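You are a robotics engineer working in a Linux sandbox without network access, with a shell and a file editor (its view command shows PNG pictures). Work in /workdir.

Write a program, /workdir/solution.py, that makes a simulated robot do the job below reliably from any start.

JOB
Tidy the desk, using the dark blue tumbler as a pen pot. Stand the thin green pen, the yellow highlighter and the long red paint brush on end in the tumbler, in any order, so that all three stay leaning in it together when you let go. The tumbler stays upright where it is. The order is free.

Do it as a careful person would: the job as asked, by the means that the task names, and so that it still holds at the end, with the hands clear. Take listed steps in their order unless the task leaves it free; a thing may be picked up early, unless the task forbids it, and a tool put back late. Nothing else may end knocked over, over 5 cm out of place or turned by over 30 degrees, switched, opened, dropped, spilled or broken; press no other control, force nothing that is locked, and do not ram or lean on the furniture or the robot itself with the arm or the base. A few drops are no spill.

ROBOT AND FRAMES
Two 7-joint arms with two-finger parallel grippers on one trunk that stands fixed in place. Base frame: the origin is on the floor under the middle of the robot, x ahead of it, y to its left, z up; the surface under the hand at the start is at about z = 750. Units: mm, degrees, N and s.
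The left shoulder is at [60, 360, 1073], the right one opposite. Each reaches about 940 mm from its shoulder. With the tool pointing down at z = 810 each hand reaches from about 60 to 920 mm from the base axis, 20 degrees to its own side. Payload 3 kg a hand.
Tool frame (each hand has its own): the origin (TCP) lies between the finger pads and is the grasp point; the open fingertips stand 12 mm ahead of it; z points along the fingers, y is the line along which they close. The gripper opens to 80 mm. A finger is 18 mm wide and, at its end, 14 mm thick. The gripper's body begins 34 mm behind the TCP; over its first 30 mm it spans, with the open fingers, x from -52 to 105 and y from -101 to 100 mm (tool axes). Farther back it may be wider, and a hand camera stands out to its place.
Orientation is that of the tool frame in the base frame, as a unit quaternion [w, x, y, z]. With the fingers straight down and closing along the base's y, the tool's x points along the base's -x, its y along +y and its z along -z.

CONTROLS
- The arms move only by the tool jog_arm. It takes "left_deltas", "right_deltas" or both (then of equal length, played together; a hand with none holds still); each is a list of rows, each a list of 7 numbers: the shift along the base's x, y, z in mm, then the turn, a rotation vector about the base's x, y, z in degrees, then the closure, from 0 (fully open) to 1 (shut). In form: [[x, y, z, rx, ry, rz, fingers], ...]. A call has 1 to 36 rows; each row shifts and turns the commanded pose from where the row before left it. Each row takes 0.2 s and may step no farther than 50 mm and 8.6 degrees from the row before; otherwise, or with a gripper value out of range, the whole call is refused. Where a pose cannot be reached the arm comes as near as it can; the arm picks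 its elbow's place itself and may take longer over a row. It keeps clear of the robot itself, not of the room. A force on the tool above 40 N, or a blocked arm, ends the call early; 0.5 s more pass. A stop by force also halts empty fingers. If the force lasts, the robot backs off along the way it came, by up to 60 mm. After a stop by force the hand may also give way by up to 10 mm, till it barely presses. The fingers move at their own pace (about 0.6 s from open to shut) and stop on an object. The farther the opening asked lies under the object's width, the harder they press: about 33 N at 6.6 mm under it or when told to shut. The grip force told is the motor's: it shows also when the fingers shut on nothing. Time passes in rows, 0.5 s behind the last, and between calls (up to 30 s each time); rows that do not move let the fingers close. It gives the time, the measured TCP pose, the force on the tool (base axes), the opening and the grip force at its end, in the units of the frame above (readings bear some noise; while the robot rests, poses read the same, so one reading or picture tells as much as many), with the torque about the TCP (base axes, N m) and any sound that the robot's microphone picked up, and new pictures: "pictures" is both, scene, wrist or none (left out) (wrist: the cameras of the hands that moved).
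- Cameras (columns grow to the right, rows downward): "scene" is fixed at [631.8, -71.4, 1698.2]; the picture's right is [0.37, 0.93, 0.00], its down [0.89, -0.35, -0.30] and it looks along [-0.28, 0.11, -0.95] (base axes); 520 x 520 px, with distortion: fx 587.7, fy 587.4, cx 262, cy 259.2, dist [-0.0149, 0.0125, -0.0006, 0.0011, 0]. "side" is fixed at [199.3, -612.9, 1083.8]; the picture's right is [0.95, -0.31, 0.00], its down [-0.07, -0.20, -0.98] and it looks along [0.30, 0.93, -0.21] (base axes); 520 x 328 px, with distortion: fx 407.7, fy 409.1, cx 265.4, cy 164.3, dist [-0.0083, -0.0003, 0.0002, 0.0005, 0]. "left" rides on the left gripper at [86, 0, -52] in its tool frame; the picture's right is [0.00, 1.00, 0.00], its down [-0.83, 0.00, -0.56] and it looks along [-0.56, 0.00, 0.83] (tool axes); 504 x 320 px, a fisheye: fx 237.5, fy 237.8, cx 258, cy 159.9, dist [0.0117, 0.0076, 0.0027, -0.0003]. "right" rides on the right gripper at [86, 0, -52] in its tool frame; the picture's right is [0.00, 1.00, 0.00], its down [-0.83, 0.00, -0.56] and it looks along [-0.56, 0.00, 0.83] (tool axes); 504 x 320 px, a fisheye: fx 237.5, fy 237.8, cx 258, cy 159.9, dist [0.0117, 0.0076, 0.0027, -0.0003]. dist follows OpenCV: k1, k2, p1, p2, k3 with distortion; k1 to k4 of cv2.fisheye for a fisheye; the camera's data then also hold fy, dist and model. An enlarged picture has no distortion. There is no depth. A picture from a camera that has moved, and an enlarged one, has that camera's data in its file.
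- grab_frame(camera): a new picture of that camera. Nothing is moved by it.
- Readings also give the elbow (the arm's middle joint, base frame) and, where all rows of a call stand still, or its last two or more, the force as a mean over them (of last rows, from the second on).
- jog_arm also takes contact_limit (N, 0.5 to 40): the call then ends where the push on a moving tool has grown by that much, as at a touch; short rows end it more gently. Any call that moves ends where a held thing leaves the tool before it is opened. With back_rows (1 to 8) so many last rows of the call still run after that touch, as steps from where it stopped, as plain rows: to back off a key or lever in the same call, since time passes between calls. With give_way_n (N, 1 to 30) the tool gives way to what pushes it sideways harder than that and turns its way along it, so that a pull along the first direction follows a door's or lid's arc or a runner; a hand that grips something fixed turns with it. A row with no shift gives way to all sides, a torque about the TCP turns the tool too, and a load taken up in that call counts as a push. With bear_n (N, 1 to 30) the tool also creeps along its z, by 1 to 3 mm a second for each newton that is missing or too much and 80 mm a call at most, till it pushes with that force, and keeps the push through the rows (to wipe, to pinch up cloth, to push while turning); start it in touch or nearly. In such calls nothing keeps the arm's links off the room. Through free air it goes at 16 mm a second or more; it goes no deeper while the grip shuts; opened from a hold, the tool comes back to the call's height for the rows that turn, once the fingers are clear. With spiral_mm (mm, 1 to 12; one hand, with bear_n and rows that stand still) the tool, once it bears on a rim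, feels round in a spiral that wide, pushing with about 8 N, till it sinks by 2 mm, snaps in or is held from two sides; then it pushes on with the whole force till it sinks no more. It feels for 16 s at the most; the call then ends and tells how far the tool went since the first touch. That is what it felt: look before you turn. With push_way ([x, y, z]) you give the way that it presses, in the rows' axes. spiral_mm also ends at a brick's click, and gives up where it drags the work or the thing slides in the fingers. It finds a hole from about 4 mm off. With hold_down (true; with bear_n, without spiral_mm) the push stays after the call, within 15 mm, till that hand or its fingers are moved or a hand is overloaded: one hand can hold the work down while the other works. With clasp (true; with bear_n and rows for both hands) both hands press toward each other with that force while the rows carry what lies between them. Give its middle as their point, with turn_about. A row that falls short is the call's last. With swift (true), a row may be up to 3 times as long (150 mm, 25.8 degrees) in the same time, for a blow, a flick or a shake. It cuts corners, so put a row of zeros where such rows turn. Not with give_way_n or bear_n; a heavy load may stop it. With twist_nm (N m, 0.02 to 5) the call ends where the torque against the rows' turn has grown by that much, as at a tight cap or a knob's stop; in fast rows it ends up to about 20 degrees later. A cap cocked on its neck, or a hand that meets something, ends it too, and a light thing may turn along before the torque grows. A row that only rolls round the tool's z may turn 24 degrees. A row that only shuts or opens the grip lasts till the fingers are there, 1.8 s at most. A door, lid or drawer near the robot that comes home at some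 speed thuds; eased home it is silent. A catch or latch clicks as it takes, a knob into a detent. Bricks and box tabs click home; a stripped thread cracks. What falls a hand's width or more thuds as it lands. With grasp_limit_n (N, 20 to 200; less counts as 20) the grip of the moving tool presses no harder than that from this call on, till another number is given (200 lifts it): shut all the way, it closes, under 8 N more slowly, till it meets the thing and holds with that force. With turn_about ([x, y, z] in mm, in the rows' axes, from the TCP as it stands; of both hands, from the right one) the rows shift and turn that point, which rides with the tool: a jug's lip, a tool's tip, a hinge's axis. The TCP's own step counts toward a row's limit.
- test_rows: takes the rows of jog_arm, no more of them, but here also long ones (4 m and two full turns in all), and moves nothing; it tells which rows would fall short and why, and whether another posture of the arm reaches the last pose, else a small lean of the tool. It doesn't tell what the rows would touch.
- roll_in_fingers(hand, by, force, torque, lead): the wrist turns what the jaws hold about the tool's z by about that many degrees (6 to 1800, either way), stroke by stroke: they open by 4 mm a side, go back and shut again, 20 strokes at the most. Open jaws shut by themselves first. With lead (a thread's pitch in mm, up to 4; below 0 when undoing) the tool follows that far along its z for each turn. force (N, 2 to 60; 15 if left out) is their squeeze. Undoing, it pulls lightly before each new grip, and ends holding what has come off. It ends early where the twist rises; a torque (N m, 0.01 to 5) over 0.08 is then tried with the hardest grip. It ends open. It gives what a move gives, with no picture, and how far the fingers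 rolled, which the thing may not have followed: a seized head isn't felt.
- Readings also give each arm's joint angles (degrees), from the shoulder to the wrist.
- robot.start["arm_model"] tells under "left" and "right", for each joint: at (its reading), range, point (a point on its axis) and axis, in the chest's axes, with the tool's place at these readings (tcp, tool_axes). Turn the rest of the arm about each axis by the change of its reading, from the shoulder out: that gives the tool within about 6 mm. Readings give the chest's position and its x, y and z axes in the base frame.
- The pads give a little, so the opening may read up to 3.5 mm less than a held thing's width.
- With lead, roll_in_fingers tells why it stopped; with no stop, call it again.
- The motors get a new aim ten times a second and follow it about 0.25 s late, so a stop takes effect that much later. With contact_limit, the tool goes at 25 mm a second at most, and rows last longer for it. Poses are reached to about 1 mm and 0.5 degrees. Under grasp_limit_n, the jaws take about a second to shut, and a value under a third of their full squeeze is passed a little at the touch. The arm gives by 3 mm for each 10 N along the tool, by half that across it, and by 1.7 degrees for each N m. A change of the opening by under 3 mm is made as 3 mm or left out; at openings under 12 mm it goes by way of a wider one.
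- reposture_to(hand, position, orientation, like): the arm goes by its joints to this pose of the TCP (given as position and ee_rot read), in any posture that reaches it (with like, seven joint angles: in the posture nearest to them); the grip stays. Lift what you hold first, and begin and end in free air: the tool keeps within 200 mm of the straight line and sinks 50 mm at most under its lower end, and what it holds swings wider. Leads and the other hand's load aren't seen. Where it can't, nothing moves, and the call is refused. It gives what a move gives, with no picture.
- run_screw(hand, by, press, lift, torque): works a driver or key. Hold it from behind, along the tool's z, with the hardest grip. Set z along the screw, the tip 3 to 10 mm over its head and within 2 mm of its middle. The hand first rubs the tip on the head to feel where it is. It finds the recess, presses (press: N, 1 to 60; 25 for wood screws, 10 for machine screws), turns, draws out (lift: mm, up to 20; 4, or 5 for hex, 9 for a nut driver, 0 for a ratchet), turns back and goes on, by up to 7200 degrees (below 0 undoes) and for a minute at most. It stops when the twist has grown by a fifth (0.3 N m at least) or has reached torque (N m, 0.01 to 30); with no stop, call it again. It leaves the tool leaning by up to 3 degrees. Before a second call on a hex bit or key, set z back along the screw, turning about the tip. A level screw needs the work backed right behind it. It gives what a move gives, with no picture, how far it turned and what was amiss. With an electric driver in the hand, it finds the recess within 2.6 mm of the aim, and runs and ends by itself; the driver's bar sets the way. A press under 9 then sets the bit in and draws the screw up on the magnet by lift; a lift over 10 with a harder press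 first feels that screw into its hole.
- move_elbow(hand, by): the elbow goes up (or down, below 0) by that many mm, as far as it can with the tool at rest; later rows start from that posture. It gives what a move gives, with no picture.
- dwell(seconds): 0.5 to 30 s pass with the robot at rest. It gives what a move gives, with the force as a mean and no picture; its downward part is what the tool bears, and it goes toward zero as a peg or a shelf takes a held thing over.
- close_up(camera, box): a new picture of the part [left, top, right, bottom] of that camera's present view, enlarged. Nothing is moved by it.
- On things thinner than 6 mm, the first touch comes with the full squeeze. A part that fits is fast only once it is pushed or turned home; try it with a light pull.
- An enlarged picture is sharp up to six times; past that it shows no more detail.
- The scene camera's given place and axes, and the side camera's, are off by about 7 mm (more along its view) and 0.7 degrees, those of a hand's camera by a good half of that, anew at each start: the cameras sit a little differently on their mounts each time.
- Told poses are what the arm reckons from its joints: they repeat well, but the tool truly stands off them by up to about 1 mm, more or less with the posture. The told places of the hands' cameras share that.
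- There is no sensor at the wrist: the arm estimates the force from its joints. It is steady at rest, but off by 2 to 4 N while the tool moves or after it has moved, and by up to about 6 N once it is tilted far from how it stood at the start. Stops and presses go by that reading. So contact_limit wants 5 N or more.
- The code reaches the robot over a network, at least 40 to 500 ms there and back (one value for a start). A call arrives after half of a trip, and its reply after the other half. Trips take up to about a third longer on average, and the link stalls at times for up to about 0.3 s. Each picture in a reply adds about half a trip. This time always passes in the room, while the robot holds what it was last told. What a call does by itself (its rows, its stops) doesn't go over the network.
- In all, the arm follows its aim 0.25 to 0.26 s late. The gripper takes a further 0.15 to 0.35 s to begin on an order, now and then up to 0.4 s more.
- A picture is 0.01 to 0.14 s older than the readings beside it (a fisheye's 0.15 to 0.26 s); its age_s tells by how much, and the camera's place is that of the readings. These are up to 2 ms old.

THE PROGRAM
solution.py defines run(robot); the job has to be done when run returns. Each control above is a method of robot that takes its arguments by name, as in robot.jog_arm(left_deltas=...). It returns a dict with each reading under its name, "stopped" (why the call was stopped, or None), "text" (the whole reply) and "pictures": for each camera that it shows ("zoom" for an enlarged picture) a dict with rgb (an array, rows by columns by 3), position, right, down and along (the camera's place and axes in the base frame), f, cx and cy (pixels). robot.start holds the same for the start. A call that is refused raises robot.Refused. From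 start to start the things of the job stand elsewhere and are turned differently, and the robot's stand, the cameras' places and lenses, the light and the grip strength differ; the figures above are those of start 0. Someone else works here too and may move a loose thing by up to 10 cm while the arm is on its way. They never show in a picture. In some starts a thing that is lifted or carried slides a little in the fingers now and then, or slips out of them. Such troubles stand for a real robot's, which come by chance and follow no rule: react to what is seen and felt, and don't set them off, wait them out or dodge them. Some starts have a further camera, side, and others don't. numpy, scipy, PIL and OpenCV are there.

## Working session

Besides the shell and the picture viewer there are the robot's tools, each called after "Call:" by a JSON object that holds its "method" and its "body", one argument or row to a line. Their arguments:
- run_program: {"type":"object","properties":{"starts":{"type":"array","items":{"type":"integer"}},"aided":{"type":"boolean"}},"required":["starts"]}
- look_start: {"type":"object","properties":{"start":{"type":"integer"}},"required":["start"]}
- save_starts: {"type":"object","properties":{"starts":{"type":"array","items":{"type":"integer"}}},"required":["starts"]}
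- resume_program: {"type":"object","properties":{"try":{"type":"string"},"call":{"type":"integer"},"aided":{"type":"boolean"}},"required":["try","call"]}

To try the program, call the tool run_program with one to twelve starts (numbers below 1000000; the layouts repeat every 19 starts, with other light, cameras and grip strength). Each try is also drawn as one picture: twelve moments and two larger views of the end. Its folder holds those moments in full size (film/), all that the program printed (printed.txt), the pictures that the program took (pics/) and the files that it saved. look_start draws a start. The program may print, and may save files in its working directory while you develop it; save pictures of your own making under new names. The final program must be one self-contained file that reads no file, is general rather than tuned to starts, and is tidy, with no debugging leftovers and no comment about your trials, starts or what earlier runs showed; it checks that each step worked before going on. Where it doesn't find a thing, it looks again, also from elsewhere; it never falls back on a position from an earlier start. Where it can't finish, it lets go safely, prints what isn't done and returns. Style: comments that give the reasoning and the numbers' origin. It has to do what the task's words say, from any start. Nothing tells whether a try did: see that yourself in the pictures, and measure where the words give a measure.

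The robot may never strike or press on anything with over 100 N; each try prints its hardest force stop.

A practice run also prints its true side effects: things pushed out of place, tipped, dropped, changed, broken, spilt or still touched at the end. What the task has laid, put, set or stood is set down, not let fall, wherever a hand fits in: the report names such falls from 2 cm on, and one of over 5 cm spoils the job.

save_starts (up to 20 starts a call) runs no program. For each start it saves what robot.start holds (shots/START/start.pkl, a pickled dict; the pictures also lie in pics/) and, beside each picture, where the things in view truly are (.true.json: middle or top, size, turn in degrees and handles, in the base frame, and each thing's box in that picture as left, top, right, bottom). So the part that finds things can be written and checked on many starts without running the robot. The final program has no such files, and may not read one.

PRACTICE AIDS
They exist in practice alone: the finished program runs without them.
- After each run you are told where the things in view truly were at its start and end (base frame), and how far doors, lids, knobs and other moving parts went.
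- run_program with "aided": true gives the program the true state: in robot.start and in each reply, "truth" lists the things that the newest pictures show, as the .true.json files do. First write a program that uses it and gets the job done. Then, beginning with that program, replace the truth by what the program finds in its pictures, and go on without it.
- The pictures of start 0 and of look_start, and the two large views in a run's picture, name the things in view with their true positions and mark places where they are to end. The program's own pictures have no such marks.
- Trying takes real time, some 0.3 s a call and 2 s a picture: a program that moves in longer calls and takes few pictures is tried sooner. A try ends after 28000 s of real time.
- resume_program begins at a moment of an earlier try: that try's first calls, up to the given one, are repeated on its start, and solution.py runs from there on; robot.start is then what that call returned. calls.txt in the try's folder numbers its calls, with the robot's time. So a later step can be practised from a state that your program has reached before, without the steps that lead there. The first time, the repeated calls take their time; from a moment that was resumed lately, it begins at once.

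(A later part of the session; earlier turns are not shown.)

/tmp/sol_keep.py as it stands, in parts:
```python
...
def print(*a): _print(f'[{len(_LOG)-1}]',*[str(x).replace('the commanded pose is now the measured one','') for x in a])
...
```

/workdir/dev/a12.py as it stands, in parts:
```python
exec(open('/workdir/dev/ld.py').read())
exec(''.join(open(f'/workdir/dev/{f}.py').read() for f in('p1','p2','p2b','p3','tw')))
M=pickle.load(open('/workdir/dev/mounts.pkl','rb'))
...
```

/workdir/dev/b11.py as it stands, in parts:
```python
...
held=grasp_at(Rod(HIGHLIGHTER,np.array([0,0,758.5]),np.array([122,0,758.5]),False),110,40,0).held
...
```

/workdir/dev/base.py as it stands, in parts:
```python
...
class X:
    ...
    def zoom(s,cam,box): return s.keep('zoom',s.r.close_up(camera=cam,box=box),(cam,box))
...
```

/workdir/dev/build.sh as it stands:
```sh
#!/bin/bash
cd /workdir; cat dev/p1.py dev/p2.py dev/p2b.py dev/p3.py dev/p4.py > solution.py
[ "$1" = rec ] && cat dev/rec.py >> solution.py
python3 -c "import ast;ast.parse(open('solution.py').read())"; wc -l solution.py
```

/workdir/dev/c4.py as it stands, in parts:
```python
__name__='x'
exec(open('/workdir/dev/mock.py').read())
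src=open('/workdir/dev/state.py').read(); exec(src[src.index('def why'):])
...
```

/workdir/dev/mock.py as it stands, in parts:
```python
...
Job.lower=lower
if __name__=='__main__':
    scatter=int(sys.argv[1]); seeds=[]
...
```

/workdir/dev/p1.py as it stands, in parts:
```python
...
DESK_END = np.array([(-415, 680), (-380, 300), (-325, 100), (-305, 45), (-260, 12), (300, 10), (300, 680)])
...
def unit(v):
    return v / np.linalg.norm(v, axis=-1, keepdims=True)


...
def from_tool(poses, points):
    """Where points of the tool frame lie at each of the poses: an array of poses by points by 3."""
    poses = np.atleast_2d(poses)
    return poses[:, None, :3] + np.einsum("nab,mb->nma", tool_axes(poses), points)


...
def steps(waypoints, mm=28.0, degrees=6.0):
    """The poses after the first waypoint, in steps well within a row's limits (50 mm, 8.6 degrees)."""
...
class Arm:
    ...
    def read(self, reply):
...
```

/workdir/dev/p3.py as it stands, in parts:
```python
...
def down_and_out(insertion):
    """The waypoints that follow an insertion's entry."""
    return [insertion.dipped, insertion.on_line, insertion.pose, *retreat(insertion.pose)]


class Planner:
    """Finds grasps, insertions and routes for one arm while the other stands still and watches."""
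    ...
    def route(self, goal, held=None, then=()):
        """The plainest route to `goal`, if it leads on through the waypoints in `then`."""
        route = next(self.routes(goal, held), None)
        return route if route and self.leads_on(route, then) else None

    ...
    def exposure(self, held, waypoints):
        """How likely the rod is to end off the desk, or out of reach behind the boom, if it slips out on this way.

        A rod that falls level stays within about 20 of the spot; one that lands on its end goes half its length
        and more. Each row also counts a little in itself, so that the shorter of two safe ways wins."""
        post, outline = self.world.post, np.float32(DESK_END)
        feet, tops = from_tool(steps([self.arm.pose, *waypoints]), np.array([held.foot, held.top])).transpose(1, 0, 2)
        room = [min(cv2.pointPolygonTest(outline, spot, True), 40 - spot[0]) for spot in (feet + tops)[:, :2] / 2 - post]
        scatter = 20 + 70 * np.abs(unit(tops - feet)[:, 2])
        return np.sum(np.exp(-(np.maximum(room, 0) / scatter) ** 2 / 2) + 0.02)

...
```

```bash
cd /workdir; export OMP_NUM_THREADS=1; python3 - <<'E'
s=open('dev/mock.py').read()
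s=s.replace("if __name__=='__main__':",'''from scipy.stats import norm
def loss(p,held,wps):
    f,t=from_tool(steps([p.arm.pose,*wps]),np.array([held.foot,held.top])).transpose(1,0,2)
    room=np.array([min(cv2.pointPolygonTest(np.float32(DESK_END),s,True),60-s[0]) for s in (f+t)[:,:2]/2-p.world.post]); return norm.sf(room/(20+70*np.abs(unit(t-f)[:,2])))
_sc=Planner.safest_carry
def sc(s,held,ins):
    t=time.process_time(); r=_sc(s,held,ins); t=time.process_time()-t; pl=s.route(ins.entry,held,down_and_out(ins)).waypoints; a,b=loss(s,held,pl),loss(s,held,r)
    print('CARRY',held.kind.name[:3],'plain %d %.2f safe %d %.2f'%(len(a),a.sum(),len(b),b.sum()),len(pl),len(r),'%.1fs'%t); return r
Planner.safest_carry=sc
if __name__=='__main__':''')
open('dev/mock.py','w').write(s)
E
(timeout 560 python3 dev/mock.py 0 0:10 > /tmp/m0.txt 2>&1 &) ; timeout 560 python3 dev/mock.py 0 10:19 > /tmp/m1.txt 2>&1; sleep 25; cat /tmp/m0.txt /tmp/m1.txt | grep '^CARRY\|^RESULT\|^!!\|Error' | sed 's/CARRY //; s/RESULT \([0-9]*\) \([A-Z]*\).*bad \([0-9]*\).*/ => \1 \2 bad \3#/' | tr '\n' '|' | tr '#' '\n'; cat /tmp/m0.txt /tmp/m1.txt | awk '/^CARRY/{a+=$5;b+=$8;n+=$4;m+=$7}END{print a,n,b,m}'
```

```text
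hig plain 15 0.28 safe 22 0.23 1 2 0.1s|pen plain 31 0.96 safe 46 0.37 1 3 0.1s|pai plain 16 0.25 safe 23 0.22 1 2 0.1s| => 0 OK bad 0
|hig plain 21 0.18 safe 24 0.15 3 3 0.2s|pen plain 22 0.28 safe 24 0.09 2 2 0.1s|pai plain 28 0.64 safe 26 0.19 2 2 0.2s| => 1 OK bad 0
|hig plain 24 0.16 safe 24 0.16 4 4 0.2s|pen plain 36 8.93 safe 44 0.15 3 3 0.1s|pai plain 24 0.76 safe 28 0.25 2 3 0.1s| => 2 OK bad 0
|hig plain 24 1.27 safe 28 0.20 2 4 0.1s|pen plain 37 5.46 safe 48 0.68 2 3 0.2s|pai plain 22 0.16 safe 22 0.16 3 3 0.1s| => 3 OK bad 0
|hig plain 25 0.73 safe 24 0.12 2 2 0.1s|pen plain 33 1.40 safe 27 0.81 3 2 0.7s|pai plain 25 0.55 safe 25 0.08 2 2 0.1s| => 4 OK bad 0
|hig plain 37 0.14 safe 25 0.08 2 2 0.1s|pen plain 29 0.09 safe 29 0.09 3 3 0.2s|pai plain 19 0.23 safe 24 0.07 2 2 0.1s| => 5 OK bad 0
|hig plain 38 0.64 safe 41 0.54 3 4 0.4s|pen plain 29 4.55 safe 40 1.86 1 4 0.5s|pai plain 31 0.47 safe 27 0.19 3 2 0.1s| => 6 OK bad 0
|hig plain 29 0.36 safe 27 0.13 2 2 0.1s|pen plain 25 0.23 safe 24 0.12 2 2 0.1s|pai plain 26 0.26 safe 24 0.15 3 2 0.1s| => 7 OK bad 0
|hig plain 27 1.56 safe 28 0.32 2 3 0.1s|pen plain 24 0.56 safe 39 0.41 1 3 0.1s|pai plain 19 0.36 safe 24 0.28 1 2 0.1s| => 8 OK bad 0
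|hig plain 21 0.12 safe 25 0.13 1 2 0.1s|pen plain 19 0.82 safe 17 0.13 2 2 0.2s|pai plain 22 0.08 safe 26 0.06 3 2 0.1s| => 9 OK bad 0
|hig plain 26 2.86 safe 25 0.24 2 2 0.2s|pen plain 30 0.28 safe 31 0.25 3 4 0.2s|pai plain 29 0.13 safe 29 0.13 3 3 0.1s| => 10 OK bad 0
|hig plain 27 0.59 safe 39 0.17 1 3 0.2s|pen plain 22 0.38 safe 23 0.10 2 3 0.1s|pai plain 34 1.25 safe 47 0.14 2 3 0.4s| => 11 OK bad 0
|hig plain 14 0.40 safe 14 0.40 1 1 0.1s|pen plain 14 0.40 safe 14 0.40 1 1 0.1s|pai plain 31 0.39 safe 30 0.37 2 2 0.2s| => 12 OK bad 0
|!! left hand hits by 9 at [  97.  233. 1108.] from the tumbler|hig plain 13 0.12 safe 13 0.12 1 1 0.1s|pen plain 21 2.17 safe 29 0.73 4 2 0.7s|pai plain 30 0.36 safe 30 0.36 4 4 0.3s| => 13 OK bad 1
|hig plain 23 0.23 safe 31 0.15 1 4 0.1s|pen plain 29 0.29 safe 36 0.12 4 2 0.3s|pai plain 28 0.11 safe 28 0.11 3 3 0.1s| => 14 OK bad 0
|hig plain 30 0.19 safe 39 0.12 2 3 0.1s|pen plain 17 0.14 safe 20 0.09 1 2 0.1s|pai plain 20 0.42 safe 23 0.10 2 2 0.1s| => 15 OK bad 0
|hig plain 27 1.22 safe 33 0.15 2 4 0.1s|pen plain 18 0.52 safe 22 0.15 3 2 0.1s|pai plain 19 0.41 safe 18 0.16 3 2 0.1s| => 16 OK bad 0
|!! left hand hits by 2 at [ -76.  286. 1156.] from the tumbler|hig plain 35 2.31 safe 34 0.80 2 4 0.3s|pen plain 23 1.05 safe 23 0.33 2 2 0.1s|pai plain 25 0.39 safe 29 0.40 1 2 0.2s| => 17 OK bad 1
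|hig plain 34 0.35 safe 37 0.13 3 3 0.1s|pen plain 28 0.10 safe 28 0.10 3 3 0.1s|pai plain 39 1.04 safe 40 0.38 3 4 0.3s| => 18 OK bad 0
|50.58 1464 15.12 1620
```

```bash
cd /workdir; python3 - <<'E'
def sub(f,a,b):
    p=f'dev/{f}.py'; s=open(p).read(); assert s.count(a)==1,(f,a,s.count(a)); open(p,'w').write(s.replace(a,b))
sub('p3','''        room = [min(cv2.pointPolygonTest(outline, spot, True), 40 - spot[0]) for spot in (feet + tops)[:, :2] / 2 - post]
''','''        spots = (feet + tops)[:, :2] / 2 - post
        room = [min(cv2.pointPolygonTest(outline, spot, True), 40 - spot[0]) for spot in spots]
''')
E
dev/build.sh; awk 'length>120{print NR": "$0}' solution.py; export OMP_NUM_THREADS=1; timeout 200 python3 dev/mock.py 2 310 | grep '^RESULT\|Error'; cp solution.py dev/final_v5.py
```

```text
1517 solution.py
RESULT 310 OK errands 7 shifts 3 bad 0 calls 319 tests 68 cpu 64
```

Call:
{"method": "run_program", "body": {
  "starts": [5709,5710,5711,5712,5713,5714,5715,5716,5717,5718]
}}

```text
start 5709: the program ran to its end; ended at 515 s after 342 calls; force stops 0; side effects: none; picture: runs/019_start5709/film.png
truly, at the start (base frame, mm): pen middle [410.0, 95.0, 755.0], turned -127.0 degrees; travel tumbler middle [583.0, 121.0, 808.0], turned 92.0 degrees; highlighter middle [532.0, -64.0, 758.0], turned -28.0 degrees; paint brush middle [460.0, 203.0, 756.0], turned -5.0 degrees; lower boom arm middle [700.0, -206.0, 1029.0], turned to -0.0 degrees (shut -25.0, open 20.0); microphone middle [700.0, 497.0, 1174.0], turned to -0.0 degrees (shut -35.0, open 35.0); computer mouse middle [515.0, 412.0, 773.0], turned -82.0 degrees; boom swivel middle [700.0, -215.0, 806.0], turned to -0.0 degrees (shut -20.0, open 75.0); leather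 wallet middle [713.0, 114.0, 757.0]; knotted sock middle [699.0, -211.0, 780.0]
truly, at the end (base frame, mm): pen middle [577.0, 130.0, 817.0], turned -4.0 degrees; travel tumbler middle [583.0, 121.0, 808.0], turned 92.0 degrees; highlighter middle [588.0, 111.0, 814.0], turned 122.0 degrees; paint brush middle [581.0, 97.0, 842.0], turned -56.0 degrees; lower boom arm middle [700.0, -206.0, 1029.0], turned to -0.0 degrees (shut -25.0, open 20.0); microphone middle [700.0, 497.0, 1174.0], turned to -0.0 degrees (shut -35.0, open 35.0); mouse wheel middle [545.0, 416.0, 784.0], turned to 0.0 degrees (shut 0.0, open 360.0); computer mouse middle [515.0, 412.0, 773.0], turned -82.0 degrees; black keyboard mute key middle [500.0, 572.0, 774.0], slid to -0.0 (shut 0.0, open 4.0); black keyboard number pad enter key middle [519.0, 572.0, 774.0], slid to -0.0 (shut 0.0, open 4.0); black keyboard number pad dot key middle [499.0, 591.0, 774.0], slid to -0.0 (shut 0.0, open 4.0); black keyboard calc key middle [538.0, 573.0, 774.0], slid to -0.0 (shut 0.0, open 4.0); black keyboard number pad three key middle [518.0, 591.0, 774.0], slid to -0.0 (shut 0.0, open 4.0); black keyboard plus key middle [557.0, 573.0, 774.0], slid to -0.0 (shut 0.0, open 4.0); black keyboard number pad zero key middle [499.0, 610.0, 774.0], slid to -0.0 (shut 0.0, open 4.0); black keyboard number pad six key middle [537.0, 592.0, 774.0], slid to -0.0 (shut 0.0, open 4.0)
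truly, parts that move: lower boom arm turns from -25 (shut) to 20 (open) degrees: -0 at the start, -0 to -0 on the way, -0 at the end; microphone turns from -35 (shut) to 35 (open) degrees: -0 at the start, -0 to -0 on the way, -0 at the end; boom swivel turns from -20 (shut) to 75 (open) degrees: -0 at the start, -0 to -0 on the way, -0 at the end; black keyboard mute key slides from 0 (shut) to 4 (open) mm: -0 at the start, -0 to -0 on the way, -0 at the end; black keyboard number pad enter key slides from 0 (shut) to 4 (open) mm: -0 at the start, -0 to -0 on the way, -0 at the end; black keyboard number pad dot key slides from 0 (shut) to 4 (open) mm: -0 at the start, -0 to -0 on the way, -0 at the end; black keyboard calc key slides from 0 (shut) to 4 (open) mm: -0 at the start, -0 to -0 on the way, -0 at the end; black keyboard number pad three key slides from 0 (shut) to 4 (open) mm: -0 at the start, -0 to -0 on the way, -0 at the end
Fetching the highlighter: the highlighter is not where it was seen
Fetching the pen: stopped in row 7 (left hand): the held thing left the tool; the commanded pose is now the measured one
Fetching the paint brush: stopped in row 20 (left hand): the held thing left the tool; the commanded pose is now the measured one
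Done: all three stand in the tumbler.

start 5710: the program ran to its end; ended at 491 s after 302 calls; force stops 0; side effects: none; picture: runs/019_start5710/film.png
truly, at the start (base frame, mm): pen middle [426.0, 40.0, 755.0], turned 15.0 degrees; travel tumbler middle [559.0, 23.0, 808.0], turned -73.0 degrees; highlighter middle [421.0, -67.0, 758.0], turned -152.0 degrees; paint brush middle [472.0, 170.0, 756.0], turned 8.0 degrees; microphone middle [700.0, 497.0, 1174.0], turned to -0.0 degrees (shut -35.0, open 35.0); lower boom arm middle [700.0, -206.0, 1029.0], turned to -0.0 degrees (shut -25.0, open 20.0); upper boom arm middle [698.0, 82.0, 1251.0], turned to -0.0 degrees (shut -20.0, open 45.0); boom swivel middle [700.0, -215.0, 806.0], turned to -0.0 degrees (shut -20.0, open 75.0); computer mouse middle [515.0, 412.0, 773.0], turned -82.0 degrees; knotted sock middle [699.0, -211.0, 780.0]; knotted sock middle [613.0, -227.0, 696.0]; black keyboard plus key middle [557.0, 573.0, 774.0], slid to -0.0 (shut 0.0, open 4.0); black keyboard calc key middle [538.0, 573.0, 774.0], slid to -0.0 (shut 0.0, open 4.0); black keyboard number pad minus key middle [576.0, 574.0, 774.0], slid to -0.0 (shut 0.0, open 4.0); black keyboard number pad enter key middle [519.0, 572.0, 774.0], slid to -0.0 (shut 0.0, open 4.0); black keyboard rec key middle [595.0, 574.0, 774.0], slid to -0.0 (shut 0.0, open 4.0)
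truly, at the end (base frame, mm): pen middle [549.0, 20.0, 818.0], turned 75.0 degrees; travel tumbler middle [559.0, 23.0, 808.0], turned -73.0 degrees; highlighter middle [562.0, 13.0, 814.0], turned -59.0 degrees; paint brush middle [556.0, 37.0, 846.0], turned 175.0 degrees; lower boom arm middle [700.0, -206.0, 1029.0], turned to -0.0 degrees (shut -25.0, open 20.0); microphone middle [700.0, 497.0, 1174.0], turned to -0.0 degrees (shut -35.0, open 35.0); mouse wheel middle [545.0, 416.0, 784.0], turned to 0.0 degrees (shut 0.0, open 360.0); computer mouse middle [515.0, 412.0, 773.0], turned -82.0 degrees; black keyboard mute key middle [500.0, 572.0, 774.0], slid to -0.0 (shut 0.0, open 4.0); black keyboard number pad enter key middle [519.0, 572.0, 774.0], slid to -0.0 (shut 0.0, open 4.0); black keyboard number pad dot key middle [499.0, 591.0, 774.0], slid to -0.0 (shut 0.0, open 4.0); black keyboard calc key middle [538.0, 573.0, 774.0], slid to -0.0 (shut 0.0, open 4.0); black keyboard number pad three key middle [518.0, 591.0, 774.0], slid to -0.0 (shut 0.0, open 4.0); black keyboard plus key middle [557.0, 573.0, 774.0], slid to -0.0 (shut 0.0, open 4.0); black keyboard number pad zero key middle [499.0, 610.0, 774.0], slid to -0.0 (shut 0.0, open 4.0); black keyboard number pad six key middle [537.0, 592.0, 774.0], slid to -0.0 (shut 0.0, open 4.0)
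truly, parts that move: microphone turns from -35 (shut) to 35 (open) degrees: -0 at the start, -0 to -0 on the way, -0 at the end; lower boom arm turns from -25 (shut) to 20 (open) degrees: -0 at the start, -0 to -0 on the way, -0 at the end; upper boom arm turns from -20 (shut) to 45 (open) degrees: -0 at the start, -0 to -0 on the way, -0 at the end; boom swivel turns from -20 (shut) to 75 (open) degrees: -0 at the start, -0 to -0 on the way, -0 at the end; black keyboard plus key slides from 0 (shut) to 4 (open) mm: -0 at the start, -0 to -0 on the way, -0 at the end; black keyboard calc key slides from 0 (shut) to 4 (open) mm: -0 at the start, -0 to -0 on the way, -0 at the end; black keyboard number pad minus key slides from 0 (shut) to 4 (open) mm: -0 at the start, -0 to -0 on the way, -0 at the end; black keyboard number pad enter key slides from 0 (shut) to 4 (open) mm: -0 at the start, -0 to -0 on the way, -0 at the end
Fetching the paint brush: stopped in row 4 (left hand): the held thing left the tool; the commanded pose is now the measured one
Done: all three stand in the tumbler.

start 5711: the program ran to its end; ended at 336 s after 270 calls; force stops 0; side effects: none; picture: runs/019_start5711/film.png
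truly, at the start (base frame, mm): pen middle [521.0, 210.0, 755.0], turned 14.0 degrees; travel tumbler middle [511.0, -15.0, 808.0], turned 109.0 degrees; highlighter middle [424.0, -136.0, 758.0], turned 104.0 degrees; paint brush middle [422.0, 144.0, 756.0], turned -92.0 degrees; lower boom arm middle [650.0, -206.0, 1029.0], turned to -0.0 degrees (shut -25.0, open 20.0); microphone middle [650.0, 497.0, 1174.0], turned to -0.0 degrees (shut -35.0, open 35.0); upper boom arm middle [648.0, 82.0, 1251.0], turned to -0.0 degrees (shut -20.0, open 45.0); computer mouse middle [465.0, 412.0, 773.0], turned -82.0 degrees; boom swivel middle [650.0, -215.0, 806.0], turned to -0.0 degrees (shut -20.0, open 75.0); knotted sock middle [649.0, -211.0, 780.0]; black keyboard calc key middle [488.0, 573.0, 774.0], slid to -0.0 (shut 0.0, open 4.0); black keyboard plus key middle [507.0, 573.0, 774.0], slid to -0.0 (shut 0.0, open 4.0); black keyboard number pad enter key middle [469.0, 572.0, 774.0], slid to -0.0 (shut 0.0, open 4.0); black keyboard number pad minus key middle [526.0, 574.0, 774.0], slid to -0.0 (shut 0.0, open 4.0); black keyboard mute key middle [450.0, 572.0, 774.0], slid to -0.0 (shut 0.0, open 4.0); black keyboard rec key middle [545.0, 574.0, 774.0], slid to -0.0 (shut 0.0, open 4.0)
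truly, at the end (base frame, mm): pen middle [502.0, -1.0, 819.0], turned -128.0 degrees; travel tumbler middle [511.0, -16.0, 808.0], turned 109.0 degrees; highlighter middle [517.0, -9.0, 814.0], turned -123.0 degrees; paint brush middle [524.0, -14.0, 844.0], turned 81.0 degrees; lower boom arm middle [650.0, -206.0, 1029.0], turned to -0.0 degrees (shut -25.0, open 20.0); microphone middle [650.0, 497.0, 1174.0], turned to -0.0 degrees (shut -35.0, open 35.0); mouse wheel middle [495.0, 416.0, 784.0], turned to 0.0 degrees (shut 0.0, open 360.0); computer mouse middle [465.0, 412.0, 773.0], turned -82.0 degrees; black keyboard mute key middle [450.0, 572.0, 774.0], slid to -0.0 (shut 0.0, open 4.0); black keyboard number pad enter key middle [469.0, 572.0, 774.0], slid to -0.0 (shut 0.0, open 4.0); boom swivel middle [650.0, -215.0, 806.0], turned to -0.0 degrees (shut -20.0, open 75.0); black keyboard calc key middle [488.0, 573.0, 774.0], slid to -0.0 (shut 0.0, open 4.0); black keyboard number pad dot key middle [450.0, 591.0, 774.0], slid to -0.0 (shut 0.0, open 4.0); black keyboard plus key middle [507.0, 573.0, 774.0], slid to -0.0 (shut 0.0, open 4.0); black keyboard number pad three key middle [469.0, 591.0, 774.0], slid to -0.0 (shut 0.0, open 4.0); black keyboard number pad minus key middle [526.0, 574.0, 774.0], slid to -0.0 (shut 0.0, open 4.0)
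truly, parts that move: lower boom arm turns from -25 (shut) to 20 (open) degrees: -0 at the start, -0 to -0 on the way, -0 at the end; microphone turns from -35 (shut) to 35 (open) degrees: -0 at the start, -0 to -0 on the way, -0 at the end; upper boom arm turns from -20 (shut) to 45 (open) degrees: -0 at the start, -0 to -0 on the way, -0 at the end; boom swivel turns from -20 (shut) to 75 (open) degrees: -0 at the start, -0 to -0 on the way, -0 at the end; black keyboard calc key slides from 0 (shut) to 4 (open) mm: -0 at the start, -0 to -0 on the way, -0 at the end; black keyboard plus key slides from 0 (shut) to 4 (open) mm: -0 at the start, -0 to -0 on the way, -0 at the end; black keyboard number pad enter key slides from 0 (shut) to 4 (open) mm: -0 at the start, -0 to -0 on the way, -0 at the end; black keyboard number pad minus key slides from 0 (shut) to 4 (open) mm: -0 at the start, -0 to -0 on the way, -0 at the end
Done: all three stand in the tumbler.

start 5712: the program ran to its end; ended at 314 s after 222 calls; force stops 0; side effects: none; picture: runs/019_start5712/film.png
truly, at the start (base frame, mm): pen middle [361.0, 87.0, 755.0], turned 70.0 degrees; travel tumbler middle [533.0, -98.0, 808.0], turned 3.0 degrees; highlighter middle [432.0, 107.0, 758.0], turned -81.0 degrees; paint brush middle [538.0, 111.0, 756.0], turned 53.0 degrees; lower boom arm middle [650.0, -206.0, 1029.0], turned to -0.0 degrees (shut -25.0, open 20.0); upper boom arm middle [648.0, 82.0, 1251.0], turned to -0.0 degrees (shut -20.0, open 45.0); boom swivel middle [650.0, -215.0, 806.0], turned to -0.0 degrees (shut -20.0, open 75.0); microphone middle [650.0, 497.0, 1174.0], turned to -0.0 degrees (shut -35.0, open 35.0); knotted sock middle [649.0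, -211.0, 780.0]; computer mouse middle [465.0, 412.0, 773.0], turned -82.0 degrees; knotted sock middle [563.0, -227.0, 696.0]; leather wallet middle [663.0, 114.0, 757.0]
truly, at the end (base frame, mm): pen middle [521.0, -100.0, 819.0], turned 74.0 degrees; travel tumbler middle [533.0, -98.0, 808.0], turned 3.0 degrees; highlighter middle [532.0, -110.0, 814.0], turned -58.0 degrees; paint brush middle [521.0, -96.0, 841.0], turned -165.0 degrees; lower boom arm middle [650.0, -206.0, 1029.0], turned to -0.0 degrees (shut -25.0, open 20.0); microphone middle [650.0, 497.0, 1174.0], turned to -0.0 degrees (shut -35.0, open 35.0); mouse wheel middle [495.0, 416.0, 784.0], turned to 0.0 degrees (shut 0.0, open 360.0); computer mouse middle [465.0, 412.0, 773.0], turned -82.0 degrees; black keyboard mute key middle [450.0, 572.0, 774.0], slid to -0.0 (shut 0.0, open 4.0); black keyboard number pad enter key middle [469.0, 572.0, 774.0], slid to -0.0 (shut 0.0, open 4.0); boom swivel middle [650.0, -215.0, 806.0], turned to -0.0 degrees (shut -20.0, open 75.0); black keyboard calc key middle [488.0, 573.0, 774.0], slid to -0.0 (shut 0.0, open 4.0); black keyboard number pad dot key middle [449.0, 591.0, 774.0], slid to -0.0 (shut 0.0, open 4.0); black keyboard plus key middle [507.0, 573.0, 774.0], slid to -0.0 (shut 0.0, open 4.0); black keyboard number pad three key middle [468.0, 591.0, 774.0], slid to -0.0 (shut 0.0, open 4.0); black keyboard number pad minus key middle [526.0, 574.0, 774.0], slid to -0.0 (shut 0.0, open 4.0)
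truly, parts that move: lower boom arm turns from -25 (shut) to 20 (open) degrees: -0 at the start, -0 to -0 on the way, -0 at the end; upper boom arm turns from -20 (shut) to 45 (open) degrees: -0 at the start, -0 to -0 on the way, -0 at the end; boom swivel turns from -20 (shut) to 75 (open) degrees: -0 at the start, -0 to -0 on the way, -0 at the end; microphone turns from -35 (shut) to 35 (open) degrees: -0 at the start, -0 to -0 on the way, -0 at the end; black keyboard mute key slides from 0 (shut) to 4 (open) mm: -0 at the start, -0 to -0 on the way, -0 at the end; black keyboard number pad enter key slides from 0 (shut) to 4 (open) mm: -0 at the start, -0 to -0 on the way, -0 at the end; black keyboard calc key slides from 0 (shut) to 4 (open) mm: -0 at the start, -0 to -0 on the way, -0 at the end; black keyboard number pad dot key slides from 0 (shut) to 4 (open) mm: -0 at the start, -0 to -0 on the way, -0 at the end
Done: all three stand in the tumbler.

start 5713: the program ran to its end; ended at 373 s after 310 calls; force stops 0; side effects: none; picture: runs/019_start5713/film.png
truly, at the start (base frame, mm): pen middle [363.0, -95.0, 755.0], turned 43.0 degrees; travel tumbler middle [416.0, 86.0, 808.0], turned 37.0 degrees; highlighter middle [615.0, -93.0, 758.0], turned 118.0 degrees; paint brush middle [399.0, 172.0, 756.0], turned -1.0 degrees; lower boom arm middle [650.0, -256.0, 1029.0], turned to -0.0 degrees (shut -25.0, open 20.0); microphone middle [650.0, 447.0, 1174.0], turned to -0.0 degrees (shut -35.0, open 35.0); upper boom arm middle [648.0, 32.0, 1251.0], turned to -0.0 degrees (shut -20.0, open 45.0); mouse wheel middle [495.0, 366.0, 784.0], turned to 0.0 degrees (shut 0.0, open 360.0); computer mouse middle [465.0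, 362.0, 773.0], turned -82.0 degrees; boom swivel middle [650.0, -265.0, 806.0], turned to -0.0 degrees (shut -20.0, open 75.0); knotted sock middle [649.0, -261.0, 780.0]; black keyboard rec key middle [545.0, 524.0, 774.0], slid to -0.0 (shut 0.0, open 4.0); black keyboard number pad minus key middle [526.0, 524.0, 774.0], slid to -0.0 (shut 0.0, open 4.0); black keyboard plus key middle [507.0, 523.0, 774.0], slid to -0.0 (shut 0.0, open 4.0); black keyboard calc key middle [488.0, 523.0, 774.0], slid to -0.0 (shut 0.0, open 4.0); black keyboard number pad enter key middle [469.0, 522.0, 774.0], slid to -0.0 (shut 0.0, open 4.0)
truly, at the end (base frame, mm): pen middle [415.0, 71.0, 820.0], turned 46.0 degrees; travel tumbler middle [416.0, 86.0, 808.0], turned 37.0 degrees; highlighter middle [415.0, 97.0, 814.0], turned 80.0 degrees; paint brush middle [427.0, 69.0, 840.0], turned -91.0 degrees; lower boom arm middle [650.0, -256.0, 1029.0], turned to -0.0 degrees (shut -25.0, open 20.0); microphone middle [650.0, 447.0, 1174.0], turned to -0.0 degrees (shut -35.0, open 35.0); mouse wheel middle [495.0, 366.0, 784.0], turned to 0.0 degrees (shut 0.0, open 360.0); computer mouse middle [465.0, 362.0, 773.0], turned -82.0 degrees; black keyboard mute key middle [450.0, 522.0, 774.0], slid to -0.0 (shut 0.0, open 4.0); black keyboard number pad enter key middle [469.0, 522.0, 774.0], slid to -0.0 (shut 0.0, open 4.0); black keyboard calc key middle [488.0, 523.0, 774.0], slid to -0.0 (shut 0.0, open 4.0); black keyboard number pad dot key middle [450.0, 541.0, 774.0], slid to -0.0 (shut 0.0, open 4.0); black keyboard number pad three key middle [469.0, 541.0, 774.0], slid to -0.0 (shut 0.0, open 4.0); black keyboard plus key middle [507.0, 523.0, 774.0], slid to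 -0.0 (shut 0.0, open 4.0); black keyboard number pad six key middle [488.0, 542.0, 774.0], slid to -0.0 (shut 0.0, open 4.0); black keyboard number pad minus key middle [526.0, 524.0, 774.0], slid to -0.0 (shut 0.0, open 4.0)
truly, parts that move: lower boom arm turns from -25 (shut) to 20 (open) degrees: -0 at the start, -0 to -0 on the way, -0 at the end; microphone turns from -35 (shut) to 35 (open) degrees: -0 at the start, -0 to -0 on the way, -0 at the end; upper boom arm turns from -20 (shut) to 45 (open) degrees: -0 at the start, -0 to -0 on the way, -0 at the end; mouse wheel turns from 0 (shut) to 360 (open) degrees: 0 at the start, 0 to 0 on the way, 0 at the end; boom swivel turns from -20 (shut) to 75 (open) degrees: -0 at the start, -0 to -0 on the way, -0 at the end; black keyboard rec key slides from 0 (shut) to 4 (open) mm: -0 at the start, -0 to -0 on the way, -0 at the end; black keyboard number pad minus key slides from 0 (shut) to 4 (open) mm: -0 at the start, -0 to -0 on the way, -0 at the end; black keyboard plus key slides from 0 (shut) to 4 (open) mm: -0 at the start, -0 to -0 on the way, -0 at the end
Done: all three stand in the tumbler.

start 5714: the program ran to its end; ended at 388 s after 258 calls; force stops 0; side effects: none; picture: runs/019_start5714/film.png
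truly, at the start (base frame, mm): pen middle [453.0, -102.0, 755.0], turned 8.0 degrees; travel tumbler middle [542.0, -2.0, 808.0], turned -138.0 degrees; highlighter middle [487.0, -164.0, 758.0], turned 169.0 degrees; paint brush middle [436.0, 157.0, 756.0], turned 9.0 degrees; lower boom arm middle [650.0, -256.0, 1029.0], turned to -0.0 degrees (shut -25.0, open 20.0); upper boom arm middle [648.0, 32.0, 1251.0], turned to -0.0 degrees (shut -20.0, open 45.0); microphone middle [650.0, 447.0, 1174.0], turned to -0.0 degrees (shut -35.0, open 35.0); boom swivel middle [650.0, -265.0, 806.0], turned to -0.0 degrees (shut -20.0, open 75.0); knotted sock middle [649.0, -261.0, 780.0]; computer mouse middle [465.0, 362.0, 773.0], turned -82.0 degrees
truly, at the end (base frame, mm): pen middle [536.0, 4.0, 818.0], turned -96.0 degrees; travel tumbler middle [542.0, -2.0, 808.0], turned -137.0 degrees; highlighter middle [549.0, 9.0, 815.0], turned 58.0 degrees; paint brush middle [538.0, -10.0, 845.0], turned 155.0 degrees; lower boom arm middle [650.0, -256.0, 1029.0], turned to -0.0 degrees (shut -25.0, open 20.0); microphone middle [650.0, 447.0, 1174.0], turned to -0.0 degrees (shut -35.0, open 35.0); mouse wheel middle [495.0, 366.0, 784.0], turned to -0.0 degrees (shut 0.0, open 360.0); computer mouse middle [465.0, 362.0, 773.0], turned -82.0 degrees; black keyboard mute key middle [450.0, 522.0, 774.0], slid to -0.0 (shut 0.0, open 4.0); black keyboard number pad enter key middle [469.0, 522.0, 774.0], slid to -0.0 (shut 0.0, open 4.0); black keyboard calc key middle [488.0, 523.0, 774.0], slid to -0.0 (shut 0.0, open 4.0); black keyboard number pad dot key middle [449.0, 541.0, 774.0], slid to -0.0 (shut 0.0, open 4.0); black keyboard number pad three key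 middle [468.0, 541.0, 774.0], slid to -0.0 (shut 0.0, open 4.0); black keyboard plus key middle [507.0, 523.0, 774.0], slid to -0.0 (shut 0.0, open 4.0); black keyboard number pad six key middle [487.0, 542.0, 774.0], slid to -0.0 (shut 0.0, open 4.0); black keyboard number pad minus key middle [526.0, 524.0, 774.0], slid to -0.0 (shut 0.0, open 4.0)
truly, parts that move: lower boom arm turns from -25 (shut) to 20 (open) degrees: -0 at the start, -0 to -0 on the way, -0 at the end; upper boom arm turns from -20 (shut) to 45 (open) degrees: -0 at the start, -0 to -0 on the way, -0 at the end; microphone turns from -35 (shut) to 35 (open) degrees: -0 at the start, -0 to -0 on the way, -0 at the end; boom swivel turns from -20 (shut) to 75 (open) degrees: -0 at the start, -0 to -0 on the way, -0 at the end; black keyboard mute key slides from 0 (shut) to 4 (open) mm: -0 at the start, -0 to -0 on the way, -0 at the end; black keyboard number pad enter key slides from 0 (shut) to 4 (open) mm: -0 at the start, -0 to -0 on the way, -0 at the end; black keyboard calc key slides from 0 (shut) to 4 (open) mm: -0 at the start, -0 to -0 on the way, -0 at the end; black keyboard number pad dot key slides from 0 (shut) to 4 (open) mm: -0 at the start, -0 to -0 on the way, -0 at the end
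Done: all three stand in the tumbler.

start 5715: the program ran to its end; ended at 375 s after 264 calls; force stops 0; side effects: none; picture: runs/019_start5715/film.png
truly, at the start (base frame, mm): pen middle [462.0, 49.0, 755.0], turned -161.0 degrees; travel tumbler middle [539.0, 189.0, 808.0], turned -11.0 degrees; highlighter middle [535.0, -71.0, 758.0], turned 45.0 degrees; paint brush middle [344.0, 194.0, 756.0], turned -11.0 degrees; lower boom arm middle [650.0, -206.0, 1029.0], turned to -0.0 degrees (shut -25.0, open 20.0); upper boom arm middle [648.0, 82.0, 1251.0], turned to -0.0 degrees (shut -20.0, open 45.0); microphone middle [650.0, 497.0, 1174.0], turned to -0.0 degrees (shut -35.0, open 35.0); boom swivel middle [650.0, -215.0, 806.0], turned to -0.0 degrees (shut -20.0, open 75.0); knotted sock middle [649.0, -211.0, 780.0]; knotted sock middle [563.0, -227.0, 696.0]; mouse wheel middle [495.0, 416.0, 784.0], turned to 0.0 degrees (shut 0.0, open 360.0); leather wallet middle [663.0, 113.0, 757.0]; computer mouse middle [465.0, 412.0, 773.0], turned -82.0 degrees
truly, at the end (base frame, mm): pen middle [554.0, 188.0, 819.0], turned 129.0 degrees; travel tumbler middle [539.0, 189.0, 808.0], turned -10.0 degrees; highlighter middle [547.0, 177.0, 815.0], turned -65.0 degrees; paint brush middle [540.0, 183.0, 843.0], turned -62.0 degrees; lower boom arm middle [650.0, -206.0, 1029.0], turned to -0.0 degrees (shut -25.0, open 20.0); microphone middle [650.0, 497.0, 1174.0], turned to -0.0 degrees (shut -35.0, open 35.0); mouse wheel middle [495.0, 416.0, 784.0], turned to 0.0 degrees (shut 0.0, open 360.0); computer mouse middle [465.0, 412.0, 773.0], turned -82.0 degrees; black keyboard mute key middle [450.0, 572.0, 774.0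], slid to -0.0 (shut 0.0, open 4.0); black keyboard number pad enter key middle [469.0, 572.0, 774.0], slid to -0.0 (shut 0.0, open 4.0); boom swivel middle [650.0, -215.0, 806.0], turned to -0.0 degrees (shut -20.0, open 75.0); black keyboard calc key middle [488.0, 573.0, 774.0], slid to -0.0 (shut 0.0, open 4.0); black keyboard number pad dot key middle [450.0, 591.0, 774.0], slid to -0.0 (shut 0.0, open 4.0); black keyboard plus key middle [507.0, 573.0, 774.0], slid to -0.0 (shut 0.0, open 4.0); black keyboard number pad three key middle [469.0, 591.0, 774.0], slid to -0.0 (shut 0.0, open 4.0); black keyboard number pad minus key middle [526.0, 574.0, 774.0], slid to -0.0 (shut 0.0, open 4.0)
truly, parts that move: lower boom arm turns from -25 (shut) to 20 (open) degrees: -0 at the start, -0 to -0 on the way, -0 at the end; upper boom arm turns from -20 (shut) to 45 (open) degrees: -0 at the start, -0 to -0 on the way, -0 at the end; microphone turns from -35 (shut) to 35 (open) degrees: -0 at the start, -0 to -0 on the way, -0 at the end; boom swivel turns from -20 (shut) to 75 (open) degrees: -0 at the start, -0 to -0 on the way, -0 at the end; mouse wheel turns from 0 (shut) to 360 (open) degrees: 0 at the start, 0 to 0 on the way, 0 at the end; black keyboard mute key slides from 0 (shut) to 4 (open) mm: -0 at the start, -0 to -0 on the way, -0 at the end; black keyboard number pad enter key slides from 0 (shut) to 4 (open) mm: -0 at the start, -0 to -0 on the way, -0 at the end; black keyboard calc key slides from 0 (shut) to 4 (open) mm: -0 at the start, -0 to -0 on the way, -0 at the end
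Done: all three stand in the tumbler.

start 5716: the program ran to its end; ended at 528 s after 410 calls; force stops 0; side effects: none; picture: runs/019_start5716/film.png
truly, at the start (base frame, mm): pen middle [342.0, 23.0, 755.0], turned -153.0 degrees; travel tumbler middle [516.0, -30.0, 808.0], turned -48.0 degrees; highlighter middle [514.0, -127.0, 758.0], turned 170.0 degrees; paint brush middle [352.0, 165.0, 756.0], turned 22.0 degrees; lower boom arm middle [650.0, -206.0, 1029.0], turned to -0.0 degrees (shut -25.0, open 20.0); upper boom arm middle [648.0, 82.0, 1251.0], turned to -0.0 degrees (shut -20.0, open 45.0); microphone middle [650.0, 497.0, 1174.0], turned to -0.0 degrees (shut -35.0, open 35.0); boom swivel middle [650.0, -215.0, 806.0], turned to -0.0 degrees (shut -20.0, open 75.0); leather wallet middle [663.0, 113.0, 757.0]; knotted sock middle [649.0, -211.0, 780.0]; mouse wheel middle [495.0, 416.0, 784.0], turned to 0.0 degrees (shut 0.0, open 360.0); studio speaker middle [888.0, 45.0, 930.0], turned -115.0 degrees; computer mouse middle [465.0, 412.0, 773.0], turned -82.0 degrees; knotted sock middle [563.0, -227.0, 696.0]
truly, at the end (base frame, mm): pen middle [509.0, -23.0, 817.0], turned -99.0 degrees; travel tumbler middle [516.0, -30.0, 808.0], turned -48.0 degrees; highlighter middle [522.0, -21.0, 814.0], turned 59.0 degrees; paint brush middle [539.0, -21.0, 843.0], turned 61.0 degrees; lower boom arm middle [650.0, -206.0, 1029.0], turned to -0.0 degrees (shut -25.0, open 20.0); microphone middle [650.0, 497.0, 1174.0], turned to -0.0 degrees (shut -35.0, open 35.0); mouse wheel middle [495.0, 416.0, 784.0], turned to 0.0 degrees (shut 0.0, open 360.0); computer mouse middle [465.0, 412.0, 773.0], turned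 -82.0 degrees; black keyboard mute key middle [450.0, 572.0, 774.0], slid to -0.0 (shut 0.0, open 4.0); black keyboard number pad enter key middle [469.0, 572.0, 774.0], slid to -0.0 (shut 0.0, open 4.0); boom swivel middle [650.0, -215.0, 806.0], turned to -0.0 degrees (shut -20.0, open 75.0); black keyboard calc key middle [488.0, 573.0, 774.0], slid to -0.0 (shut 0.0, open 4.0); black keyboard number pad dot key middle [450.0, 591.0, 774.0], slid to -0.0 (shut 0.0, open 4.0); black keyboard plus key middle [507.0, 573.0, 774.0], slid to -0.0 (shut 0.0, open 4.0); black keyboard number pad three key middle [469.0, 591.0, 774.0], slid to -0.0 (shut 0.0, open 4.0); black keyboard number pad minus key middle [526.0, 574.0, 774.0], slid to -0.0 (shut 0.0, open 4.0)
truly, parts that move: lower boom arm turns from -25 (shut) to 20 (open) degrees: -0 at the start, -0 to -0 on the way, -0 at the end; upper boom arm turns from -20 (shut) to 45 (open) degrees: -0 at the start, -0 to -0 on the way, -0 at the end; microphone turns from -35 (shut) to 35 (open) degrees: -0 at the start, -0 to -0 on the way, -0 at the end; boom swivel turns from -20 (shut) to 75 (open) degrees: -0 at the start, -0 to -0 on the way, -0 at the end; mouse wheel turns from 0 (shut) to 360 (open) degrees: 0 at the start, 0 to 0 on the way, 0 at the end; black keyboard mute key slides from 0 (shut) to 4 (open) mm: -0 at the start, -0 to -0 on the way, -0 at the end; black keyboard number pad enter key slides from 0 (shut) to 4 (open) mm: -0 at the start, -0 to -0 on the way, -0 at the end; black keyboard calc key slides from 0 (shut) to 4 (open) mm: -0 at the start, -0 to -0 on the way, -0 at the end
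Fetching the pen: the pen is not where it was seen
Done: all three stand in the tumbler.

start 5717: the program ran to its end; ended at 319 s after 253 calls; force stops 0; side effects: none; picture: runs/019_start5717/film.png
truly, at the start (base frame, mm): pen middle [448.0, -1.0, 755.0], turned 142.0 degrees; travel tumbler middle [616.0, -42.0, 808.0], turned -102.0 degrees; highlighter middle [473.0, -155.0, 758.0], turned -104.0 degrees; paint brush middle [439.0, 156.0, 756.0], turned 162.0 degrees; lower boom arm middle [650.0, -206.0, 1029.0], turned to -0.0 degrees (shut -25.0, open 20.0); upper boom arm middle [648.0, 82.0, 1251.0], turned to -0.0 degrees (shut -20.0, open 45.0); microphone middle [650.0, 497.0, 1174.0], turned to -0.0 degrees (shut -35.0, open 35.0); boom swivel middle [650.0, -215.0, 806.0], turned to -0.0 degrees (shut -20.0, open 75.0); knotted sock middle [649.0, -211.0, 780.0]; leather wallet middle [663.0, 113.0, 757.0]; studio speaker middle [888.0, 45.0, 930.0], turned -115.0 degrees; mouse wheel middle [495.0, 416.0, 784.0], turned to 0.0 degrees (shut 0.0, open 360.0); knotted sock middle [563.0, -227.0, 696.0]; computer mouse middle [465.0, 412.0, 773.0], turned -82.0 degrees
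truly, at the end (base frame, mm): pen middle [614.0, -32.0, 817.0], turned -134.0 degrees; travel tumbler middle [616.0, -42.0, 808.0], turned -102.0 degrees; highlighter middle [628.0, -42.0, 814.0], turned 7.0 degrees; paint brush middle [596.0, -39.0, 840.0], turned 136.0 degrees; lower boom arm middle [650.0, -206.0, 1029.0], turned to -0.0 degrees (shut -25.0, open 20.0); microphone middle [650.0, 497.0, 1174.0], turned to -0.0 degrees (shut -35.0, open 35.0); mouse wheel middle [495.0, 416.0, 784.0], turned to 0.0 degrees (shut 0.0, open 360.0); computer mouse middle [465.0, 412.0, 773.0], turned -82.0 degrees; black keyboard mute key middle [450.0, 572.0, 774.0], slid to -0.0 (shut 0.0, open 4.0); black keyboard number pad enter key middle [469.0, 572.0, 774.0], slid to -0.0 (shut 0.0, open 4.0); boom swivel middle [650.0, -215.0, 806.0], turned to -0.0 degrees (shut -20.0, open 75.0); knotted sock middle [649.0, -211.0, 780.0]; upper boom arm middle [648.0, 82.0, 1251.0], turned to -0.0 degrees (shut -20.0, open 45.0); knotted sock middle [563.0, -227.0, 696.0]; black keyboard enter key middle [486.0, 661.0, 774.0], slid to -0.0 (shut 0.0, open 4.0)
truly, parts that move: lower boom arm turns from -25 (shut) to 20 (open) degrees: -0 at the start, -0 to -0 on the way, -0 at the end; upper boom arm turns from -20 (shut) to 45 (open) degrees: -0 at the start, -0 to -0 on the way, -0 at the end; microphone turns from -35 (shut) to 35 (open) degrees: -0 at the start, -0 to -0 on the way, -0 at the end; boom swivel turns from -20 (shut) to 75 (open) degrees: -0 at the start, -0 to -0 on the way, -0 at the end; mouse wheel turns from 0 (shut) to 360 (open) degrees: 0 at the start, 0 to 0 on the way, 0 at the end; black keyboard mute key slides from 0 (shut) to 4 (open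) mm: -0 at the start, -0 to -0 on the way, -0 at the end; black keyboard number pad enter key slides from 0 (shut) to 4 (open) mm: -0 at the start, -0 to -0 on the way, -0 at the end; black keyboard calc key slides from 0 (shut) to 4 (open) mm: -0 at the start, -0 to -0 on the way, -0 at the end
Done: all three stand in the tumbler.

start 5718: the program ran to its end; ended at 500 s after 310 calls; force stops 0; side effects: none; picture: runs/019_start5718/film.png
truly, at the start (base frame, mm): pen middle [513.0, -94.0, 755.0], turned 141.0 degrees; travel tumbler middle [498.0, 42.0, 808.0], turned -156.0 degrees; highlighter middle [409.0, -21.0, 758.0], turned -82.0 degrees; paint brush middle [362.0, -48.0, 756.0], turned -94.0 degrees; lower boom arm middle [650.0, -206.0, 1029.0], turned to -0.0 degrees (shut -25.0, open 20.0); upper boom arm middle [648.0, 82.0, 1251.0], turned to -0.0 degrees (shut -20.0, open 45.0); microphone middle [650.0, 497.0, 1174.0], turned to -0.0 degrees (shut -35.0, open 35.0); boom swivel middle [650.0, -215.0, 806.0], turned to -0.0 degrees (shut -20.0, open 75.0); leather wallet middle [663.0, 113.0, 757.0]; knotted sock middle [649.0, -211.0, 780.0]; computer mouse middle [465.0, 412.0, 773.0], turned -82.0 degrees; studio speaker middle [888.0, 45.0, 930.0], turned -115.0 degrees
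truly, at the end (base frame, mm): pen middle [492.0, 52.0, 818.0], turned -121.0 degrees; travel tumbler middle [498.0, 42.0, 808.0], turned -156.0 degrees; highlighter middle [507.0, 51.0, 814.0], turned -124.0 degrees; paint brush middle [518.0, 42.0, 840.0], turned 33.0 degrees; lower boom arm middle [650.0, -206.0, 1029.0], turned to -0.0 degrees (shut -25.0, open 20.0); microphone middle [650.0, 497.0, 1174.0], turned to -0.0 degrees (shut -35.0, open 35.0); mouse wheel middle [495.0, 416.0, 784.0], turned to -0.0 degrees (shut 0.0, open 360.0); computer mouse middle [465.0, 412.0, 773.0], turned -82.0 degrees; black keyboard mute key middle [450.0, 572.0, 774.0], slid to -0.0 (shut 0.0, open 4.0); black keyboard number pad enter key middle [469.0, 572.0, 774.0], slid to -0.0 (shut 0.0, open 4.0); boom swivel middle [650.0, -215.0, 806.0], turned to -0.0 degrees (shut -20.0, open 75.0); black keyboard calc key middle [488.0, 573.0, 774.0], slid to -0.0 (shut 0.0, open 4.0); black keyboard number pad dot key middle [450.0, 591.0, 774.0], slid to -0.0 (shut 0.0, open 4.0); black keyboard plus key middle [507.0, 573.0, 774.0], slid to -0.0 (shut 0.0, open 4.0); black keyboard number pad three key middle [469.0, 591.0, 774.0], slid to -0.0 (shut 0.0, open 4.0); black keyboard number pad minus key middle [526.0, 574.0, 774.0], slid to -0.0 (shut 0.0, open 4.0)
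truly, parts that move: lower boom arm turns from -25 (shut) to 20 (open) degrees: -0 at the start, -0 to -0 on the way, -0 at the end; upper boom arm turns from -20 (shut) to 45 (open) degrees: -0 at the start, -0 to -0 on the way, -0 at the end; microphone turns from -35 (shut) to 35 (open) degrees: -0 at the start, -0 to -0 on the way, -0 at the end; boom swivel turns from -20 (shut) to 75 (open) degrees: -0 at the start, -0 to -0 on the way, -0 at the end; black keyboard mute key slides from 0 (shut) to 4 (open) mm: -0 at the start, -0 to -0 on the way, -0 at the end; black keyboard number pad enter key slides from 0 (shut) to 4 (open) mm: -0 at the start, -0 to -0 on the way, -0 at the end; black keyboard calc key slides from 0 (shut) to 4 (open) mm: -0 at the start, -0 to -0 on the way, -0 at the end; black keyboard number pad dot key slides from 0 (shut) to 4 (open) mm: -0 at the start, -0 to -0 on the way, -0 at the end
Fetching the highlighter: the highlighter is not where it was seen
Done: all three stand in the tumbler.
```

```bash
cd /workdir; python3 - <<'E'
import cv2,glob,numpy as np
ims=[]
for d in sorted(glob.glob('runs/019_*')):
    z=sorted(glob.glob(d+'/pics/*zoom.png'))[-1]
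    i=cv2.resize(cv2.rotate(cv2.imread(z),cv2.ROTATE_180),(300,300),interpolation=cv2.INTER_AREA)
    cv2.putText(i,d[-4:],(5,18),0,0.6,(0,0,0),3); cv2.putText(i,d[-4:],(5,18),0,0.6,(0,255,255),1); ims.append(i)
cv2.imwrite('m.png',np.vstack([np.hstack(ims[:5]),np.hstack(ims[5:])]))
E
```

```text
(no output)
```

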